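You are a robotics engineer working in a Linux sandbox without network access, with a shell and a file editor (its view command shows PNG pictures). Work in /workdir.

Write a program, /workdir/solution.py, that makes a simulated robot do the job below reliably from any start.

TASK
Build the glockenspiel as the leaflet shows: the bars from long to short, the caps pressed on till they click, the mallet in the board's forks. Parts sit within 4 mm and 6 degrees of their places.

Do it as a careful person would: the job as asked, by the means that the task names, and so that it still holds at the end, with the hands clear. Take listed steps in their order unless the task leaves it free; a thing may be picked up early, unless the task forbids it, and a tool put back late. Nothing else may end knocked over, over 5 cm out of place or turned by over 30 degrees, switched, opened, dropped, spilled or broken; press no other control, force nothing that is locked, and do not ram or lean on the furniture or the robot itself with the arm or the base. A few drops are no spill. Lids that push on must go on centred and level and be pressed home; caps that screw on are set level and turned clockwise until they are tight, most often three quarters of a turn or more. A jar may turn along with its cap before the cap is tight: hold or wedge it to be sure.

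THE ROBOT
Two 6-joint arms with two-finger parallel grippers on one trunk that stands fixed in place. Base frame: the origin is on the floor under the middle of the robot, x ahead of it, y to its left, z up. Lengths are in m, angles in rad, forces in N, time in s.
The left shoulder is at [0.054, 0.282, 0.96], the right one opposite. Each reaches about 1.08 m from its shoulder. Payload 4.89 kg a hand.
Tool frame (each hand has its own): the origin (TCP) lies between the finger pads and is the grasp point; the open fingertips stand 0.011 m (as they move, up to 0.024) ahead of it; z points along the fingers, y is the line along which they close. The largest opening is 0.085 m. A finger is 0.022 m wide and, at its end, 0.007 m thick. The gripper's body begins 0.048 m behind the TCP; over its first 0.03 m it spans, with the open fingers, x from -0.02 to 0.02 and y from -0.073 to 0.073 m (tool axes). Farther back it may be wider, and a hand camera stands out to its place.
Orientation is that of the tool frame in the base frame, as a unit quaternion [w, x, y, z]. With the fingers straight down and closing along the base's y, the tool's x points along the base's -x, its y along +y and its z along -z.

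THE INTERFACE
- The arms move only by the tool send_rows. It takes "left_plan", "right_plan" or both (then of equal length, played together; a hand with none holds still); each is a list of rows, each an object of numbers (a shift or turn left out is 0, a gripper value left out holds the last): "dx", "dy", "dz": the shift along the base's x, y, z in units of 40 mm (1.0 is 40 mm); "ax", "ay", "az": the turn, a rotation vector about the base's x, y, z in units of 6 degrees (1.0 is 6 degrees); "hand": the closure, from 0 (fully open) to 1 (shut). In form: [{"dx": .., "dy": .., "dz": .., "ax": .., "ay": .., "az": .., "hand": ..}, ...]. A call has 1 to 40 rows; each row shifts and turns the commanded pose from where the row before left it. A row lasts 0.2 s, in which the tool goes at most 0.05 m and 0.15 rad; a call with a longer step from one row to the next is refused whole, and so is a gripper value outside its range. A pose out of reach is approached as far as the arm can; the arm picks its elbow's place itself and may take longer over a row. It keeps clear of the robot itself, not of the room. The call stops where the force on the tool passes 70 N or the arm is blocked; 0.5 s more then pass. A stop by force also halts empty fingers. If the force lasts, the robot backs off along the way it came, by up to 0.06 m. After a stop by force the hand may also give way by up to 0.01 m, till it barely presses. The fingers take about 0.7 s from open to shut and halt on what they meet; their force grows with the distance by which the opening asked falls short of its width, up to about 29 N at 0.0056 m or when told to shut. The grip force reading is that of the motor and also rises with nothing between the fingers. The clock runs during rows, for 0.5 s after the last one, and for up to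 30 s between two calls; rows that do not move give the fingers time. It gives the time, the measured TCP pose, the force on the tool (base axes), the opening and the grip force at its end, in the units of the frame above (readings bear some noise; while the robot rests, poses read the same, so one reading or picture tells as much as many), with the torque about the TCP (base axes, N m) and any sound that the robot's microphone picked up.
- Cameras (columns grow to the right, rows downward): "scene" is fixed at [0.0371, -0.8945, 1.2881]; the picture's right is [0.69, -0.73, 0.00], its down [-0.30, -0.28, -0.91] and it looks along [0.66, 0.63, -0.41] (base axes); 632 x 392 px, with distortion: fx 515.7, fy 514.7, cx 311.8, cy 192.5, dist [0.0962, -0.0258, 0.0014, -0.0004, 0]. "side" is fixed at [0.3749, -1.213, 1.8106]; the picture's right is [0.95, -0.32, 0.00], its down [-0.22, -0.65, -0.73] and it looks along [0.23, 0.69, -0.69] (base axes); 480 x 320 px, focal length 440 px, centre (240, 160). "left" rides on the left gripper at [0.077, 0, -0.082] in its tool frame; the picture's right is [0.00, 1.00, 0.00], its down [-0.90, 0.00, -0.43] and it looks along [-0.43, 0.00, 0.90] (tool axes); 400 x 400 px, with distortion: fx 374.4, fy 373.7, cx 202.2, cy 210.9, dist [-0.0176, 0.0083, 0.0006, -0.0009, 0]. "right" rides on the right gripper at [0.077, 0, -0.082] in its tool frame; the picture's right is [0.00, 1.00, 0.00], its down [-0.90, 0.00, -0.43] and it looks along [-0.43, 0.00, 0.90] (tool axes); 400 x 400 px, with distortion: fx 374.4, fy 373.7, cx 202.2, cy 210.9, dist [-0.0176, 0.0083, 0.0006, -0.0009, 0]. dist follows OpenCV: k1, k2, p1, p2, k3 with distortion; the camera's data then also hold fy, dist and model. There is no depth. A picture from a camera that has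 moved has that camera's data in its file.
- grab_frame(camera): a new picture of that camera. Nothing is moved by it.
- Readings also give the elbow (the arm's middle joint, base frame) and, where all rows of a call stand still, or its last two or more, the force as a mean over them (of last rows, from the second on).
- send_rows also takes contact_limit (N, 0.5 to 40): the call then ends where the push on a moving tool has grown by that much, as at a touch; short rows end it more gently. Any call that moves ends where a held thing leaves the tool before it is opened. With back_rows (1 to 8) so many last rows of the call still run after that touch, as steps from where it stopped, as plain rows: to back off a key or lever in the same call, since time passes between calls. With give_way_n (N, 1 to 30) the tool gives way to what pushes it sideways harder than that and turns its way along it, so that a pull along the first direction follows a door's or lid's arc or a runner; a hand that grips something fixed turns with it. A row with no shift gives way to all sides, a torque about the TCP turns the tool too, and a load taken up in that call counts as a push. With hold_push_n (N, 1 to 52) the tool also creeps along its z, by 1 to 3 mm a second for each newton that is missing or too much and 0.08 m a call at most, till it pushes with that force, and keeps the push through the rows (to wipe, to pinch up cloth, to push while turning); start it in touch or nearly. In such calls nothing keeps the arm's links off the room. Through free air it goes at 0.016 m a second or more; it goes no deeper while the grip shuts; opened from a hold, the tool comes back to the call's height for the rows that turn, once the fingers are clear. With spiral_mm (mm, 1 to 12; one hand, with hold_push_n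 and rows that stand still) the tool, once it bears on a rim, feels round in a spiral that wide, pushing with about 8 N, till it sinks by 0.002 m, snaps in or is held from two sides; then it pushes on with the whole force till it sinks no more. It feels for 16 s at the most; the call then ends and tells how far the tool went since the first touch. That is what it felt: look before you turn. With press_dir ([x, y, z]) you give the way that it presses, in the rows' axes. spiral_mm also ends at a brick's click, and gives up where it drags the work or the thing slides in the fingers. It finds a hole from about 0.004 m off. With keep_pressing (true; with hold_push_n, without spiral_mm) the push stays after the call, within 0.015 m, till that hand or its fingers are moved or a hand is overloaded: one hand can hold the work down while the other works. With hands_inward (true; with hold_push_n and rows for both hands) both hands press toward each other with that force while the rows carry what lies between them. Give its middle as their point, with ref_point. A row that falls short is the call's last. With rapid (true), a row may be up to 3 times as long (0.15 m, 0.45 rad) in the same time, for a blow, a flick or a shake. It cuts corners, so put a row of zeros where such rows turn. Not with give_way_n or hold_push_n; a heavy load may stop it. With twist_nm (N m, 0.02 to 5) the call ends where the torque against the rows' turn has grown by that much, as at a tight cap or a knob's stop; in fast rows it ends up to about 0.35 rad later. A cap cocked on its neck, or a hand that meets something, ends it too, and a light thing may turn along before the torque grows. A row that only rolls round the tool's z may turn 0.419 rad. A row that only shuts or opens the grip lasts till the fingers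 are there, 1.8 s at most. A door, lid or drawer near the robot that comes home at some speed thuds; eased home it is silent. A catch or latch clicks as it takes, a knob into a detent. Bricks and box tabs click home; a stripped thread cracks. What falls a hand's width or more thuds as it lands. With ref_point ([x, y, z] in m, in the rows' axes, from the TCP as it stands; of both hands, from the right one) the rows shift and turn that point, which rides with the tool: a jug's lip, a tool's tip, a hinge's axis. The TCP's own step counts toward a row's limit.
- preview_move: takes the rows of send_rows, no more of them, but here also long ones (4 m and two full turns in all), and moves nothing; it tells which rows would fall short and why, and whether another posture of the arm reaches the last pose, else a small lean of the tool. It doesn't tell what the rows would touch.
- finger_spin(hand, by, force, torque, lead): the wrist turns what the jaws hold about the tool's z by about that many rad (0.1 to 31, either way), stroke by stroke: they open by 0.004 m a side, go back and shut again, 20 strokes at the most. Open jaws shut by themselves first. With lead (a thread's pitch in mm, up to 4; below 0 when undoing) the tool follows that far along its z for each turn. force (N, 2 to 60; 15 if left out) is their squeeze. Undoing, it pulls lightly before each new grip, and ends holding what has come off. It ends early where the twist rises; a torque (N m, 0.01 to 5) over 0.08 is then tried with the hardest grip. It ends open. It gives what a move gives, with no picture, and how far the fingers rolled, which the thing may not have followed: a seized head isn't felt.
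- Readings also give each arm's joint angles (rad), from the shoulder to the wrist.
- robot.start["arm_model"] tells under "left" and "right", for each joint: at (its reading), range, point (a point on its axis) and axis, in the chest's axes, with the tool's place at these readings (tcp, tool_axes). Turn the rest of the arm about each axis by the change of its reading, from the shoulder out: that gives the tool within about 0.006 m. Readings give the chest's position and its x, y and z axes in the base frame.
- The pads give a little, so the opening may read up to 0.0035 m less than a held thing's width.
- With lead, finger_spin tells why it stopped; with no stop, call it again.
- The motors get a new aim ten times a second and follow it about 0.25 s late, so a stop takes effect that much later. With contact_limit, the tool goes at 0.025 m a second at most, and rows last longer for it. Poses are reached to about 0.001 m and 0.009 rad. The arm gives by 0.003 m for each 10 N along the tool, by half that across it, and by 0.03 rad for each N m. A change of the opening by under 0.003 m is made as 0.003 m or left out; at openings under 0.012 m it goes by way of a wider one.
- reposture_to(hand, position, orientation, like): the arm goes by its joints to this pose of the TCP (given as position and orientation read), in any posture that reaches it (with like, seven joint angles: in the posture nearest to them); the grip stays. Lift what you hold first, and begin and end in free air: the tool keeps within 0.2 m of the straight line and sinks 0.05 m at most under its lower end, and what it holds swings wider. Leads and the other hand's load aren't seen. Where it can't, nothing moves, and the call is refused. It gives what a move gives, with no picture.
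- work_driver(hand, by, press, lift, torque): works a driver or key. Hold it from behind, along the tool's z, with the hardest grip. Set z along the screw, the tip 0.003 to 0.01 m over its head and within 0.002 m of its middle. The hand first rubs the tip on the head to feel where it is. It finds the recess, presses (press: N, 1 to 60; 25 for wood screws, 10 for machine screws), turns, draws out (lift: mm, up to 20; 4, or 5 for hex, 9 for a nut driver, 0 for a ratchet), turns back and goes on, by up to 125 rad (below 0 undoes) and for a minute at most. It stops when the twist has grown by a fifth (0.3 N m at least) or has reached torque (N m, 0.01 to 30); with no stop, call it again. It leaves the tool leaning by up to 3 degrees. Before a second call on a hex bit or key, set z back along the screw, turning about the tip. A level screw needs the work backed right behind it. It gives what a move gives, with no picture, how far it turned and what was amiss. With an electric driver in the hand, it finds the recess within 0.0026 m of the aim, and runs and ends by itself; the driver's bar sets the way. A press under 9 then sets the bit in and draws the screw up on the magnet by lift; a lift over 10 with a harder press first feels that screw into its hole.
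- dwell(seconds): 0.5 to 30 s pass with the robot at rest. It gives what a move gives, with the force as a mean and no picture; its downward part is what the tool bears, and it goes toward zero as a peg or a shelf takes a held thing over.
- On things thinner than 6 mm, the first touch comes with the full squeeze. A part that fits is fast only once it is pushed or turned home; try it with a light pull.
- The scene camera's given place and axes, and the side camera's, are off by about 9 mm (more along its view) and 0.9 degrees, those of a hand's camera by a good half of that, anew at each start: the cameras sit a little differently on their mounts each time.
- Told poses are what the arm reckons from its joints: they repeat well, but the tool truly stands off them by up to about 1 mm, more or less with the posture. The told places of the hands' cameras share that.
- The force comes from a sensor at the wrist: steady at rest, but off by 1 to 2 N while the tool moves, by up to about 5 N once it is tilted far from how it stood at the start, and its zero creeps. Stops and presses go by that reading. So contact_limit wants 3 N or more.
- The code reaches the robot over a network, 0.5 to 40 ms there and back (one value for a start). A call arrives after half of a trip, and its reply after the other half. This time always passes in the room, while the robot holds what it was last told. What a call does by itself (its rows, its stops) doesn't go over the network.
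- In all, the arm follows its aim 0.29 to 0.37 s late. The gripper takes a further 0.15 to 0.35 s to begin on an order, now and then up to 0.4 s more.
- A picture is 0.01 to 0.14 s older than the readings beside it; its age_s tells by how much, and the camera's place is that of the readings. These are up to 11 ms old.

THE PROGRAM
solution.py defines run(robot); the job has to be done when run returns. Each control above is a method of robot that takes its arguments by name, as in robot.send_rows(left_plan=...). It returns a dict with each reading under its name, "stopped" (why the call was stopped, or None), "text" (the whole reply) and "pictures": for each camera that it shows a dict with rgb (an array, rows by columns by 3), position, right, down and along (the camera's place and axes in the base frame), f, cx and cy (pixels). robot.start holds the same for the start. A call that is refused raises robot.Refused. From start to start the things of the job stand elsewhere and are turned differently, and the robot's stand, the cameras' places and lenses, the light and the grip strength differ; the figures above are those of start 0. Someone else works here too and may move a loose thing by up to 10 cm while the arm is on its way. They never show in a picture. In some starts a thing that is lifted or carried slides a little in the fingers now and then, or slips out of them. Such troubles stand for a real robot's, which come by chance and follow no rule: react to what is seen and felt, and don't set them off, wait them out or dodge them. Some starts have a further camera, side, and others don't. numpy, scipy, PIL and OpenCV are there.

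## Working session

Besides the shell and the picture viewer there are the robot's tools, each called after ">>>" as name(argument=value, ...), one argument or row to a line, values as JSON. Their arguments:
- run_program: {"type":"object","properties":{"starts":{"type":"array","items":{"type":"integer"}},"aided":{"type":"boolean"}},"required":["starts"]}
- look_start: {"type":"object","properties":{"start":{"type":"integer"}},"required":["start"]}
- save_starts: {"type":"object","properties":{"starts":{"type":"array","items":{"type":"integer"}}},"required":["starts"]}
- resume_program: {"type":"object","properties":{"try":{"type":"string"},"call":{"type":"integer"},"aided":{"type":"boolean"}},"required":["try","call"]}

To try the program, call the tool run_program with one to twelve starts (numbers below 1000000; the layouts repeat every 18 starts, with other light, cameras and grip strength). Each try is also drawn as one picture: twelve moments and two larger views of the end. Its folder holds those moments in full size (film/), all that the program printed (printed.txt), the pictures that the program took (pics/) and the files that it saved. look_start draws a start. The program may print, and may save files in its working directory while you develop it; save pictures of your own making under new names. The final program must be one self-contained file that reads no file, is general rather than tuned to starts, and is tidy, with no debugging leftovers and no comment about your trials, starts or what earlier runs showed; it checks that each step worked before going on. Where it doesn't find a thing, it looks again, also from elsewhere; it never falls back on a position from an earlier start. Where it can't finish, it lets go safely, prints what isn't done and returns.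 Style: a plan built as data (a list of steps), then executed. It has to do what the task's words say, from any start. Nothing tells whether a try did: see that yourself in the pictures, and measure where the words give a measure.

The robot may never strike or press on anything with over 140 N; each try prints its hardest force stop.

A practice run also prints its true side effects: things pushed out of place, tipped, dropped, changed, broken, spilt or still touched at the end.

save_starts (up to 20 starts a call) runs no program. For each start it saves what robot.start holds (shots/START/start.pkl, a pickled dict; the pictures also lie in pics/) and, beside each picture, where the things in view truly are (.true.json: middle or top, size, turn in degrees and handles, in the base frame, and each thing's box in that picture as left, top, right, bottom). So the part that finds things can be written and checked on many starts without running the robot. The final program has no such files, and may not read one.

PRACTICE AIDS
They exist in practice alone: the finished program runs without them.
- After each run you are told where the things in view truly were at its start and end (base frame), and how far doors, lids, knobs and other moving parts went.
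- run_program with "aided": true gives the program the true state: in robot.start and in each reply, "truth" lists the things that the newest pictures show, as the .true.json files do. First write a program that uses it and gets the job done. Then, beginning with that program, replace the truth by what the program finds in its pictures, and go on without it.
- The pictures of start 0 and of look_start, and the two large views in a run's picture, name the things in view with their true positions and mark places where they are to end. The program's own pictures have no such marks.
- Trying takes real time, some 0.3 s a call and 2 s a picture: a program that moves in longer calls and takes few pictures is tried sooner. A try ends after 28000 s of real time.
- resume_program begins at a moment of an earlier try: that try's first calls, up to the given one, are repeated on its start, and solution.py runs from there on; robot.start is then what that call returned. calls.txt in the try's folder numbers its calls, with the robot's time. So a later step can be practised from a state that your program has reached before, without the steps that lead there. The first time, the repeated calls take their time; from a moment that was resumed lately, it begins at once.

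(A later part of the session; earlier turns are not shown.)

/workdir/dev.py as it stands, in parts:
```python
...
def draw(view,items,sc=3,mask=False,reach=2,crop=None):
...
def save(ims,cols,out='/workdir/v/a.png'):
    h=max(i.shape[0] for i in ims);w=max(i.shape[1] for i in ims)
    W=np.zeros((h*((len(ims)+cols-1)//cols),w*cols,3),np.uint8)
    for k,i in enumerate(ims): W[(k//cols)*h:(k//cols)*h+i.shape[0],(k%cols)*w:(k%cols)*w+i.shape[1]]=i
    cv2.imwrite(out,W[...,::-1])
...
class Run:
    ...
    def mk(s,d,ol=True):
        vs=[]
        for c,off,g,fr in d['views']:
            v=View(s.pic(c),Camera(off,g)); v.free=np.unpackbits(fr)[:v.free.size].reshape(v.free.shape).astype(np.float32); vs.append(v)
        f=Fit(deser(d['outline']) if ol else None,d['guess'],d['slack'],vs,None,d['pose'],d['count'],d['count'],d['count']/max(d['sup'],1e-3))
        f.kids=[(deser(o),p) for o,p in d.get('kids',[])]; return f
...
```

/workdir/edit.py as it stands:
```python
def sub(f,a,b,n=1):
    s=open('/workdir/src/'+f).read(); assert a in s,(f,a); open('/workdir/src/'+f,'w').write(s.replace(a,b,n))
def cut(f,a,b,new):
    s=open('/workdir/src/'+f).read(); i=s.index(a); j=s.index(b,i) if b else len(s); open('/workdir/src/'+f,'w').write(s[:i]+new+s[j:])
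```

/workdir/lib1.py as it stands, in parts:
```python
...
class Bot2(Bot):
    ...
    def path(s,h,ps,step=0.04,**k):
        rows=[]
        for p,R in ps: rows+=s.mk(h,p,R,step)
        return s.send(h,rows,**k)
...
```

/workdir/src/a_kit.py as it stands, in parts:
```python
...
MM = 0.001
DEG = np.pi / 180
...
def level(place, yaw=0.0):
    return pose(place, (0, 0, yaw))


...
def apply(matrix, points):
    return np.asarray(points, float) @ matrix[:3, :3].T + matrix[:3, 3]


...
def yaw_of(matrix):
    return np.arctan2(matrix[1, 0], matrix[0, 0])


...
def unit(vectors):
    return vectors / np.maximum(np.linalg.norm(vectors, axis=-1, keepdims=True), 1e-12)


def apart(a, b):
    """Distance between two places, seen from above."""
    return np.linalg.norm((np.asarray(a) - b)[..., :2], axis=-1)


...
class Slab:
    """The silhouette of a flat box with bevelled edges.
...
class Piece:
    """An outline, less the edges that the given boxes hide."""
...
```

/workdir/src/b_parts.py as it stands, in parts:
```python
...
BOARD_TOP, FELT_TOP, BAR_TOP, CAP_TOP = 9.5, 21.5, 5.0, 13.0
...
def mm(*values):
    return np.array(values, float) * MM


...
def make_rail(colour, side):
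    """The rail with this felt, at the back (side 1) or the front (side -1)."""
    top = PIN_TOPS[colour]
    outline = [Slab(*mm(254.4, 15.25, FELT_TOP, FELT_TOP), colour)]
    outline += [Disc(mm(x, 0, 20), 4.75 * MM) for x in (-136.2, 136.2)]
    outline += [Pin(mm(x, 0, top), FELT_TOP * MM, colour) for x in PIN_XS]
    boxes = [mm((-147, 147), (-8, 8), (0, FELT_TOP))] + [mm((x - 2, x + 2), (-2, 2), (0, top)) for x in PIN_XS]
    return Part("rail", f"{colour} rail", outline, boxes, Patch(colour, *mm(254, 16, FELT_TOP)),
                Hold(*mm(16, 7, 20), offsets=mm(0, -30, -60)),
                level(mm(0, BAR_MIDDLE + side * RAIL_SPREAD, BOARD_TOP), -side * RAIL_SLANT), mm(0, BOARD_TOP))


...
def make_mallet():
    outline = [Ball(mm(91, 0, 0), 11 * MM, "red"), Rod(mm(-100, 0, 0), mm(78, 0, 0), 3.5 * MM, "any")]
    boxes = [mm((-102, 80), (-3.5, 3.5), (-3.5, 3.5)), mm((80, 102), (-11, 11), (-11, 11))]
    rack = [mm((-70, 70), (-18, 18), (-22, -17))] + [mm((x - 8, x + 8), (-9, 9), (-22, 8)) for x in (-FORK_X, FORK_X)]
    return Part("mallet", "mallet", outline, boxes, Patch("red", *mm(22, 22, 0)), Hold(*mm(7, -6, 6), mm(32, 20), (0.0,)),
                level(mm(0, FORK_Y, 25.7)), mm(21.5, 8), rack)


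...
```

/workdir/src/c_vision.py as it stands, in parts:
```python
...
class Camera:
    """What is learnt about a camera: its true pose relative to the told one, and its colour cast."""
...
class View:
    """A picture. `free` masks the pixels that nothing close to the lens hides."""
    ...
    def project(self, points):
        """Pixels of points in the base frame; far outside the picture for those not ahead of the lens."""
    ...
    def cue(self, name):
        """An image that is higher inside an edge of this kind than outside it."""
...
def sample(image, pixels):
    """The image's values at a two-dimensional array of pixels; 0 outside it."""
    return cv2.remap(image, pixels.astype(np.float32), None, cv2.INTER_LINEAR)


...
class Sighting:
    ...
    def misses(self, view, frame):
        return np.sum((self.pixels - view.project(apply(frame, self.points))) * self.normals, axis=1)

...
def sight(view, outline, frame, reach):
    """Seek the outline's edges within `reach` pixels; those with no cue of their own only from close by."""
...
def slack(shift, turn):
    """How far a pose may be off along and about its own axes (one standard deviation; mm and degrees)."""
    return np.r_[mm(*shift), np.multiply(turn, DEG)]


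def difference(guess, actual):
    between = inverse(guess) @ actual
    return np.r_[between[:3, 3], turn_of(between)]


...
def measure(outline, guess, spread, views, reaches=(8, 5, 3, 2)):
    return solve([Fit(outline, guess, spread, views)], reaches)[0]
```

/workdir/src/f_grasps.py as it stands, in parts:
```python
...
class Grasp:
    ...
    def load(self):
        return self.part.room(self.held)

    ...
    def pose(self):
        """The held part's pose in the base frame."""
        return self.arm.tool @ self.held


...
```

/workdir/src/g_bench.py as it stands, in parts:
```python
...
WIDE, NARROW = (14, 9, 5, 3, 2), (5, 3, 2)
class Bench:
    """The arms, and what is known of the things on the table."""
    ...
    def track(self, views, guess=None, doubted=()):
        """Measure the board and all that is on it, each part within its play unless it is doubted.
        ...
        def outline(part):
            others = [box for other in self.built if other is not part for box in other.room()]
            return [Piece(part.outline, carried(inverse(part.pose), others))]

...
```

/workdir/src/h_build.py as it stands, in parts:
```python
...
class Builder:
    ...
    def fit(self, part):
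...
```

View /workdir/v/a.png

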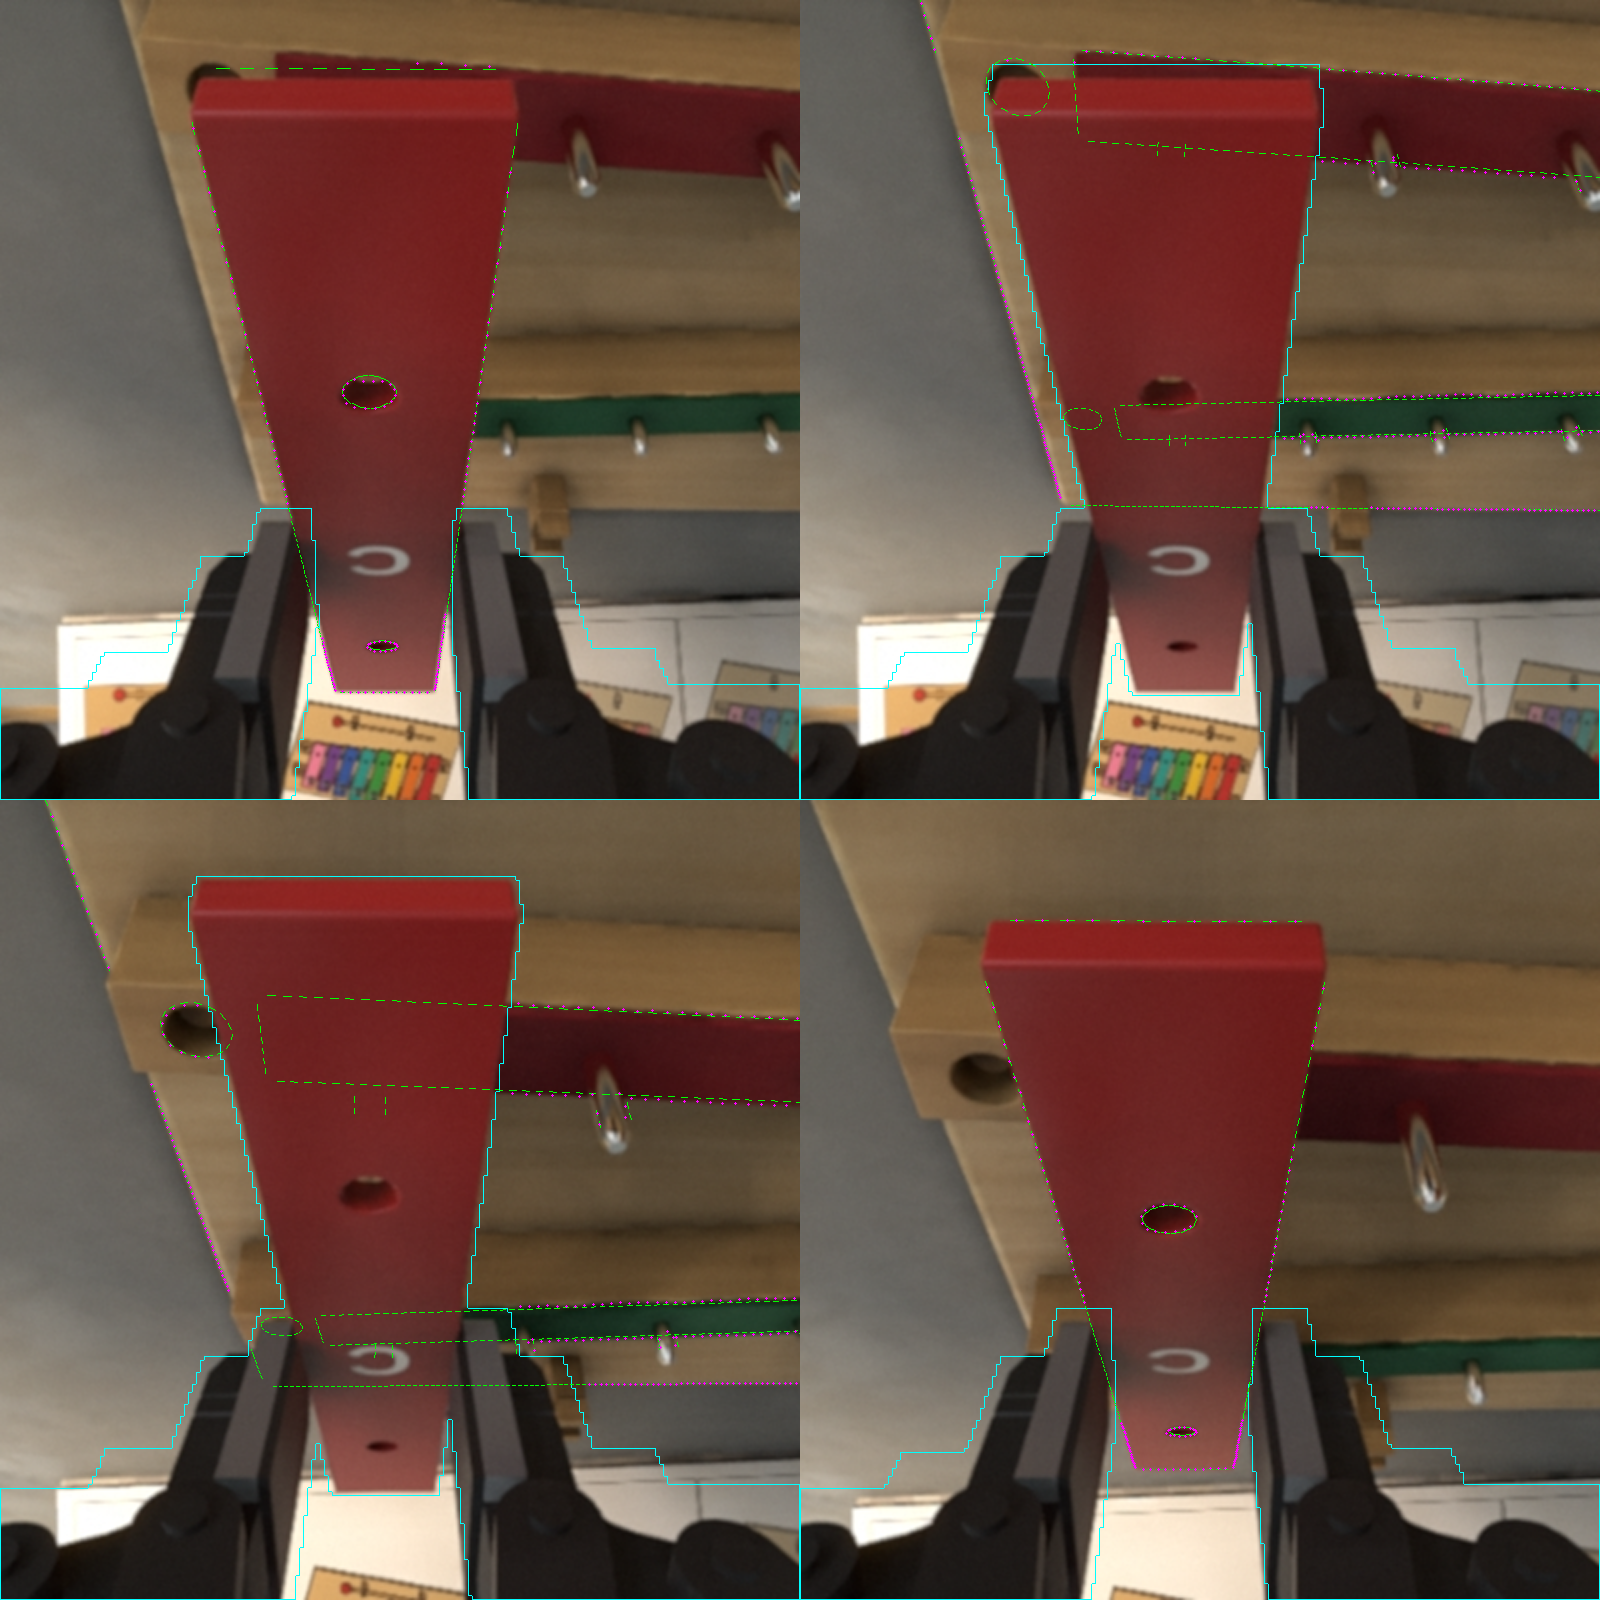

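```bash
cd /workdir && cat > retrack.py <<'EOF'
from dev import *
class FR:
    def __init__(s,st): s.start=st
def bench_at(R,n):
    """bench in the state of the step in which call n lies"""
    S=pickle.load(open(R.dir+'/states.pkl','rb')); st=max((s for s in S.values() if s['n']<n),key=lambda s:s['n'])
    b=Bench(FR(R.start))
    for p,(po,fi,cl,ra) in zip([b.board]+b.parts,st['parts']): p.pose,p.fitted,p.clicked,p.rack_pose=po,fi,cl,ra
    for a,(off,g,t,base,m) in zip(b.arms,st['arms']): a.camera.offset,a.camera.gains,a.table=off,g,t
    b.leaflet=st['leaflet']; return b
def prepared(R,d):
    b=bench_at(R,d['n']); f=R.mk(d,False); side=[k for k in R.rec[d['n']-1][2]['pictures']]
    b.busy=b.arms[0 if side==['left'] else 1]
    b.board.pose=d['guess']
    for p,(o,po) in zip(b.parts,d['kids']): p.pose,p.fitted=po,True
    return b,f.views
EOF
cat > /tmp/t.py <<'EOF'
import sys; sys.path.insert(0,'/workdir')
from retrack import *
cases=[]
for name in ('018_start14','018_start9','018_start3','016_start2'):
    R=Run(name); ds=[d for d in R.fits if d['who']=='track' and 2<=len(d['kids'])<=4 and len(d['views'])<=2]
    cases+=[(R,d) for d in ds[1::max(1,len(ds)//4)][:4]]
P=[prepared(*c) for c in cases]
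for bottom,width,top in ((21.5,15.25,21.5),(20,15.25,21.5),(20,14.75,21.5),(20,14.25,21.5),(20,15,22),(20,15,21),(20,14.5,22),(20.5,15,21.5)):
    out=[];rms=[]
    for (R,d),(b,views) in zip(cases,P):
        for r in b.rails: r.outline[0]=Slab(*mm(254.4,width,bottom,top),r.patch.colour)
        b.board.pose=d['guess']; fits=b.track(views)
        if not fits: out.append(0); continue
        out.append(np.mean([fits[r].support for r in b.rails]))
        m=[];w=[]
        for r in b.rails:
            for v in views:
                s=sight(v,[Piece(r.outline[:1],fits[r].outline[0].hiders)],r.pose,4)
                if len(s.points): m+=list(s.misses(v,r.pose)); w+=list(s.weights)
        rms.append(np.average(np.minimum(np.abs(m),2),weights=w))
    print(bottom,width,top,'sup %.3f'%np.mean(out),'miss %.3f'%np.mean(rms),np.round(rms,2))
EOF
python3 /tmp/t.py
```

```text
21.5 15.25 21.5 sup 0.667 miss 0.881 [0.98 1.28 1.   1.02 1.04 1.1  1.04 1.13 0.68 0.79 0.62 0.78 0.59 0.65
 0.7  0.7 ]
20 15.25 21.5 sup 0.929 miss 0.348 [0.25 0.27 0.3  0.66 0.21 0.22 0.23 0.23 0.42 0.46 0.39 0.44 0.36 0.39
 0.37 0.38]
20 14.75 21.5 sup 0.925 miss 0.398 [0.42 0.52 0.51 0.71 0.32 0.35 0.31 0.35 0.38 0.44 0.36 0.4  0.3  0.36
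 0.32 0.33]
20 14.25 21.5 sup 0.841 miss 0.749 [0.68 0.86 0.8  0.94 0.53 0.56 0.54 0.55 0.83 0.9  0.79 0.83 0.78 0.8
 0.79 0.81]
20 15 22 sup 0.925 miss 0.403 [0.34 0.39 0.41 0.67 0.34 0.34 0.39 0.33 0.38 0.43 0.39 0.45 0.37 0.39
 0.41 0.42]
20 15 21 sup 0.894 miss 0.548 [0.59 0.78 0.64 0.8  0.57 0.6  0.54 0.63 0.47 0.56 0.43 0.52 0.38 0.42
 0.41 0.43]
20 14.5 22 sup 0.925 miss 0.324 [0.36 0.39 0.45 0.65 0.18 0.2  0.18 0.21 0.33 0.36 0.32 0.35 0.26 0.33
 0.31 0.31]
20.5 15 21.5 sup 0.908 miss 0.503 [0.53 0.73 0.58 0.73 0.55 0.55 0.51 0.63 0.42 0.49 0.39 0.46 0.34 0.38
 0.38 0.39]
```

```bash
cd /workdir && cat > /tmp/t.py <<'EOF'
import sys; sys.path.insert(0,'/workdir')
from retrack import *
cases=[]
for name in ('018_start14','018_start9','018_start3','016_start2','018_start5','016_start1'):
    R=Run(name); ds=[d for d in R.fits if d['who']=='track' and 1<=len(d['kids'])<=4 and len(d['views'])<=2]
    cases+=[(R,d) for d in ds[1::max(1,len(ds)//4)][:4]]
P=[prepared(*c) for c in cases]
for bottom,width,top in ((20,15.25,21.5),(20,15,21.5),(19.5,15,21.5),(19.5,14.75,21.5),(20,14.75,22),(19.75,15,21.75),(19,14.5,21.5)):
    out=[];rms=[];dz=[];sg=[]
    for (R,d),(b,views) in zip(cases,P):
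        for r in b.rails: r.outline[0]=Slab(*mm(254.4,width,bottom,top),r.patch.colour)
        b.board.pose=d['guess']; fits=b.track(views); rails=[r for r in b.rails if r.fitted]
        out.append(np.mean([fits[r].support for r in rails])); dz.append((b.board.pose[2,3]-b.table)*1000)
        m=[];w=[]
        for r in rails:
            for v in views:
                s=sight(v,[Piece(r.outline[:1],fits[r].outline[0].hiders)],r.pose,4)
                if len(s.points): m+=list(s.misses(v,r.pose)); w+=list(s.weights)
        rms.append(np.average(np.minimum(np.abs(m),2),weights=w)); sg.append(np.average(np.clip(m,-2,2),weights=w))
    print(bottom,width,top,'sup %.3f'%np.mean(out),'miss %.3f'%np.mean(rms),'signed',np.round(np.reshape(sg,(-1,4)).mean(1),2),'dz %.2f %.2f'%(np.mean(dz),np.std(dz)))
EOF
python3 /tmp/t.py
```

```text
20 15.25 21.5 sup 0.931 miss 0.343 signed [-0.1  -0.22 -0.2  -0.24 -0.24 -0.21] dz 0.02 0.21
20 15 21.5 sup 0.940 miss 0.308 signed [ 0.06 -0.08  0.03 -0.01 -0.08 -0.02] dz 0.10 0.22
19.5 15 21.5 sup 0.929 miss 0.354 signed [-0.28 -0.39 -0.22 -0.25 -0.27 -0.23] dz 0.01 0.20
19.5 14.75 21.5 sup 0.938 miss 0.293 signed [-0.1  -0.24 -0.   -0.01 -0.1  -0.03] dz 0.11 0.21
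20 14.75 22 sup 0.937 miss 0.286 signed [-0.12 -0.26 -0.04 -0.05 -0.12 -0.07] dz 0.02 0.20
19.75 15 21.75 sup 0.932 miss 0.360 signed [-0.29 -0.4  -0.24 -0.27 -0.29 -0.24] dz -0.02 0.19
19 14.5 21.5 sup 0.929 miss 0.355 signed [-0.26 -0.42 -0.02 -0.01 -0.1  -0.05] dz 0.09 0.19
```

```bash
cd /workdir && python3 - <<'EOF'
from edit import *
sub('b_parts.py','Slab(*mm(254.4, 15.25, FELT_TOP, FELT_TOP), colour)','Slab(*mm(254.4, 14.85, 19.8, FELT_TOP), colour)')
EOF
sed -n '/STEP fit the red bar/,/TROUBLE/p' runs/018_start9/log.txt | grep -v -E "candidates|travel|park|settle" | uniq -w 40 | cut -c1-150 | head -16
cat > /tmp/t.py <<'EOF'
import sys; sys.path.insert(0,'/workdir')
from retrack import *
ims=[]
for name,n in (('018_start14',112),('018_start9',123)):
    R=Run(name); d=[d for d in R.fits if d['who']=='track' and d['n']<=n][-1]; print(d['n'])
    b,views=prepared(R,d); fits=b.track(views)
    for p,(o,po) in zip(b.rails,d['kids']): print(fd(difference(po,p.pose)))
    h=R.fit(d['n'],'see_held')
    ims.append(draw(views[-1],[(f.outline,f.pose) for f in fits.values()]+[(h.outline,h.pose)],2,mask=False))
R=Run('018_start9'); h=R.fit(125,'see_held'); ims.append(draw(h.views[0],[(h.outline,h.pose)],2))
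ims.append(draw(View(R.pic(215) if R.rec[214][2]['pictures'] else R.pic(213),Camera()),[],2))
save(ims,2)
EOF
python3 /tmp/t.py
```

```text
STEP fit the red bar after #109
plan red bar (716.7 307.1 731.1|y168.9 t0.0) left lean 34 cant 12 x -65 open 41 turns 180 0 1.0s
  fit confirm red bar [112] (717.0 307.2 731.2|y-11.1 t0.0) d (0.29 0.17 0.13|0.00 -0.00 0.02) sup 1.00 n214
   #113 pick l n1  t190 [651.8 316.1 783.7] F [-0.6, 1.0, 1.5] w41.3   
   #114 pick l n1 {'contact_limit': 5.0} t192 [652.2 315.4 753.3] F [-0.8, 0.8, 1.0] w41.3   
   #115 pick l n1  t193 [652.2 315.4 753.2] F [-0.8, 0.8, 1.2] w25.5   
  fit see_held red bar [116] (717.7 306.8 731.0|y-10.2 t0.1) d (0.74 -0.22 -0.18|0.05 -0.03 0.89) sup 0.93 n162
  fit see_held red bar [119] (992.3 -24.0 800.1|y-86.0 t0.1) d (-0.20 1.40 -0.40|-0.06 0.09 0.21) sup 0.98 n166
  track 3 [119] (876.9 -14.6 719.1|y-174.9 t0.1) d (-0.15 -1.87 0.02|-0.03 0.06 0.18) sup 0.60
  fit see_held red bar [123] (990.0 -23.1 772.0|y-84.8 t0.4) d (0.70 -0.09 -0.05|0.29 -0.06 -0.12) sup 0.98 n166
  fit see_held red bar [123] (989.9 -23.1 772.0|y-84.8 t0.4) d (0.68 -0.09 -0.04|0.24 -0.06 -0.12) sup 0.98 n166
  track 3 [119, 123] (877.1 -14.8 718.7|y-175.0 t0.1) d (-0.13 0.25 -0.32|-0.01 0.08 -0.03) sup 0.63
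   #124 lower l n1 {'contact_limit': 5.0} t205 [979.8  43.  781.3] F [0.6, 2.1, 2.0] w25.5   
  fit see_held red bar [125] (989.4 -23.8 762.8|y-85.8 t4.7) d (0.95 -0.97 4.07|-0.65 -4.64 -1.00) sup 1.00 n171
  fit see_held red bar [128] (989.9 -21.7 801.0|y-84.3 t0.3) d (-1.20 -0.05 0.17|-0.30 0.23 0.11) sup 1.00 n172
  track 3 [128] (877.0 -14.2 719.0|y-174.9 t0.0) d (0.05 -0.58 -0.04|0.01 0.01 0.03) sup 0.62
112
(0.07 -1.02 0.10 | 0.17 -0.00 -0.25)
(-0.54 -1.69 -0.11 | 0.17 -0.02 0.01)
123
(0.41 2.18 0.65 | 0.09 -0.05 -0.04)
(0.23 1.64 0.52 | 0.08 -0.06 0.13)
```

View /workdir/v/a.png

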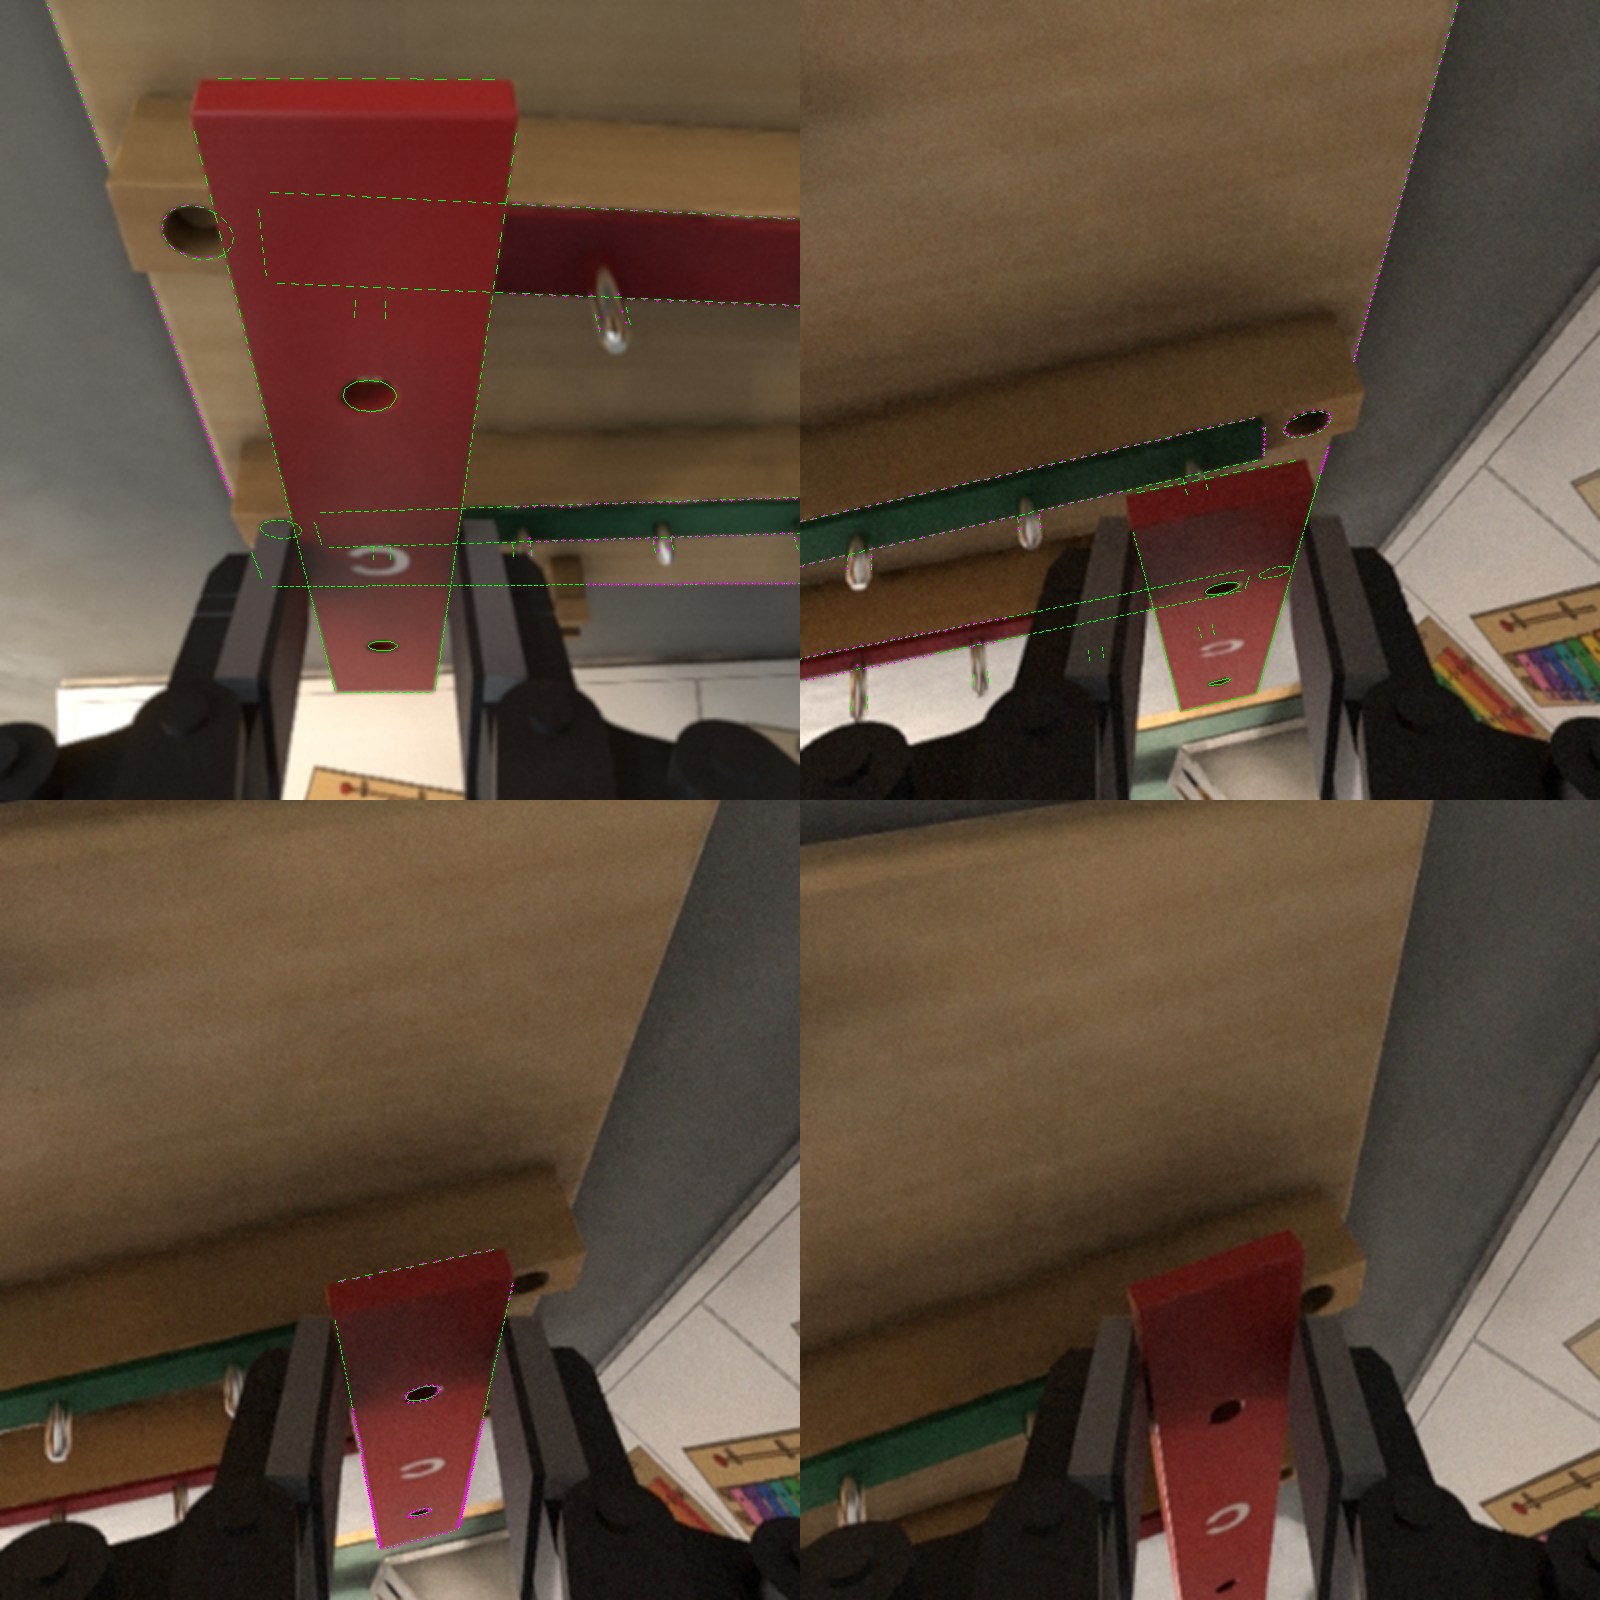

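```bash
cd /workdir && cat > /tmp/t.py <<'EOF'
import sys; sys.path.insert(0,'/workdir')
from retrack import *
for name,n in (('018_start12',470),('016_start4',552)):
    R=Run(name); d=[d for d in R.fits if d['who']=='track' and d['n']<=n][-1]
    b,views=prepared(R,d); fits=b.track(views,doubted=b.bars)
    v=views[1]
    for p in b.bars[:5]:
        px=v.project(apply(p.pose,mm(*[(x,7,5) for x in (-60,-20,20,60)]))).round().astype(int).clip(0,399)
        print(p.name,'%.2f'%fits[p].support,[v.picture['rgb'][y,x].tolist() for x,y in px],[round(float(v.cue(p.patch.colour)[y,x]),1) for x,y in px])
EOF
python3 /tmp/t.py
cat > tstick.py <<'EOF'
from retrack import *
def stick_pose(ball, views, yaws, pitches=(0.0,)):
    yaw, pitch = (a.ravel() for a in np.meshgrid(yaws, pitches))
    ahead = np.c_[np.cos(yaw)*np.cos(pitch), np.sin(yaw)*np.cos(pitch), np.sin(pitch)][:, None]
    axis = ball - np.arange(16, 192, 3)[:, None] * MM * ahead
    score = np.zeros(len(yaw))
    for view in views:
        aside = unit(np.cross(ahead, view.eye - ball))
        step = max(0.5*MM, PX * np.linalg.norm(view.eye - ball) / view.focal[0])
        image = np.log(cv2.GaussianBlur(view.rgb,(0,0),0.6) + 0.03)
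        flanks=[]
        for side in (-1, 1):
            inner, outer = (sample(image, view.project(axis + side * (3.5*MM + s) * aside)) for s in (-step, step))
            flanks.append(np.minimum(np.linalg.norm(outer - inner, axis=2), CAP))
        pixels=view.project(axis)
        score += np.mean(sample(view.cue("wood")*view.free, pixels) * np.sqrt(flanks[0]*flanks[1]), axis=1)
    k=score.argmax(); far=np.hypot((yaw-yaw[k]+np.pi)%(2*np.pi)-np.pi,pitch-pitch[k])>1.5*DEG
    return np.degrees(yaw[k]),np.degrees(pitch[k]),score[k],score[far].max()
TR={1:(.623,0,-86),2:(.666,-.065,-89),3:(.641,-.063,-92),4:(.679,-.019,-74),5:(.608,-.099,-99),9:(.656,-.082,-79),12:(.589,.005,-91),14:(.706,-.037,-89),17:(.524,.318,-41)}
if __name__=='__main__':
  PX,CAP=float(sys.argv[1]),float(sys.argv[2])
  for name in ('016_start1','016_start2','016_start4','018_start3','018_start5','018_start9','018_start12','018_start14','018_start17'):
    R=Run(name); x,y,yaw=TR[int(name.split('start')[1])]; P=level((x,y,0.7405),yaw*DEG); out=[name[4:],yaw]
    for who in ('candidates','confirm'):
        ds=[d for d in R.fits if d['who']==who and d['name']=='mallet' and apart(d['pose'][:3,3],P[:3,3])<0.02]
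        if not ds: continue
        f=R.mk(ds[0]); m=make_mallet()
        g=measure(m.outline[:1],P,slack((4,4,0.7),(.01,.01,.01)),f.views,WIDE); ball=apply(g.pose,m.outline[0].centre)
        out.append('%s z%.1f (%.1f %.1f %.2f %.2f)'%(who[:4],ball[2]*1000,*stick_pose(ball,f.views,np.arange(-180,180,.25)*DEG)))
    ds=[d for d in R.fits if d['who']=='track' and len(d['kids'])==19]
    for d in [ds[0],ds[-1]] if ds else []:
        f=R.mk(d); seat=d['pose']@m.seat
        g=measure(m.outline[:1],seat,slack((3,3,3),(.01,.01,.01)),f.views,WIDE); ball=apply(g.pose,m.outline[0].centre)
        r=stick_pose(ball,f.views,yaw_of(seat)+np.arange(-8,8,.25)*DEG,np.arange(-6,6.1,.5)*DEG if len(f.views)>1 else [0.0])
        out.append('seat%d %s (%.1f %.1f %.2f %.2f)'%(len(f.views),np.round(g.off[:3]*1000,1),r[0]-np.degrees(yaw_of(seat)),*r[1:]))
    print(*out)
EOF
python3 tstick.py 1.0 0.4
```

```text
red bar 0.69 [[255, 255, 255], [254, 252, 254], [254, 218, 220], [255, 199, 203]] [0.0, 0.0, 0.0, 0.0]
orange bar 0.59 [[255, 254, 234], [254, 254, 244], [253, 241, 223], [255, 212, 190]] [0.0, 0.0, 0.0, 0.0]
yellow bar 0.94 [[255, 249, 180], [255, 255, 218], [255, 255, 218], [255, 246, 190]] [1.0, 0.1, 0.1, 0.8]
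green bar 0.74 [[126, 181, 128], [170, 210, 168], [193, 220, 192], [186, 223, 192]] [0.8, 0.0, 0.0, 0.0]
teal bar 0.88 [[58, 145, 148], [109, 172, 173], [129, 129, 129], [168, 211, 213]] [1.0, 1.0, 0.0, 0.1]
red bar 0.80 [[239, 236, 238], [238, 237, 239], [243, 225, 230], [228, 194, 199]] [0.0, 0.0, 0.0, 0.0]
orange bar 0.75 [[240, 222, 202], [246, 238, 227], [243, 235, 227], [222, 186, 167]] [0.0, 0.0, 0.0, 0.0]
yellow bar 0.93 [[228, 219, 159], [240, 236, 193], [242, 243, 217], [232, 228, 186]] [1.0, 0.6, 0.1, 0.6]
green bar 0.81 [[105, 158, 109], [149, 190, 155], [42, 49, 47], [167, 203, 175]] [0.9, 0.0, 0.0, 0.0]
teal bar 0.92 [[61, 134, 136], [66, 137, 141], [78, 79, 80], [140, 179, 180]] [1.0, 1.0, 0.0, 0.0]
start1 -86 cand z740.8 (-85.8 0.0 0.72 0.43) conf z740.2 (-85.5 0.0 0.22 0.15) seat1 [-0.6 -0.4 -1.1] (-0.5 0.0 0.20 0.14) seat3 [-1.  -0.2  1.1] (-0.2 0.0 0.70 0.61)
start2 -89 cand z740.5 (-88.5 0.0 0.82 0.43) conf z740.2 (-88.5 0.0 0.22 0.09) seat1 [ 0.1 -0.  -0.4] (0.0 0.0 0.19 0.09) seat3 [-1.3  0.4 -0.1] (0.2 -1.0 0.73 0.57)
start4 -74 cand z740.3 (-73.2 0.0 0.51 0.37) conf z740.6 (-73.8 0.0 0.23 0.12) seat1 [ 1.6  0.5 -0.2] (0.2 0.0 0.17 0.06) seat3 [-2.5  0.7  1.5] (-0.2 -0.5 0.83 0.83)
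start3 -92 cand z740.7 (-91.2 0.0 0.63 0.30) conf z740.3 (-91.8 0.0 0.34 0.12) seat1 [-0.6  0.5 -0.5] (0.0 0.0 0.22 0.12) seat3 [-0.5  0.4  0.5] (0.0 -0.5 0.84 0.64)
start5 -99 cand z740.7 (-98.8 0.0 0.93 0.44) conf z740.5 (-98.5 0.0 0.38 0.14) seat1 [ 0.2 -0.1 -0.4] (0.2 0.0 0.37 0.17) seat3 [-0.2  0.   0.8] (0.5 -0.5 0.98 0.82)
start9 -79 cand z740.5 (-79.2 0.0 0.80 0.51)
start12 -91 cand z740.4 (-90.0 0.0 0.35 0.26) conf z739.6 (-90.2 0.0 0.18 0.12) seat1 [ 1.4 -1.5 -3.6] (-2.2 0.0 0.22 0.12) seat3 [ 1.2 -1.4 -1.5] (-3.2 -4.5 0.86 0.81)
start14 -89 cand z740.7 (-88.8 0.0 0.77 0.48) conf z740.5 (-88.5 0.0 0.22 0.14) seat1 [0.3 0.9 0.1] (0.5 0.0 0.24 0.10) seat3 [-0.7  0.5  0.9] (1.0 0.5 1.00 0.92)
start17 -41 cand z740.9 (-40.8 0.0 0.75 0.44)
```

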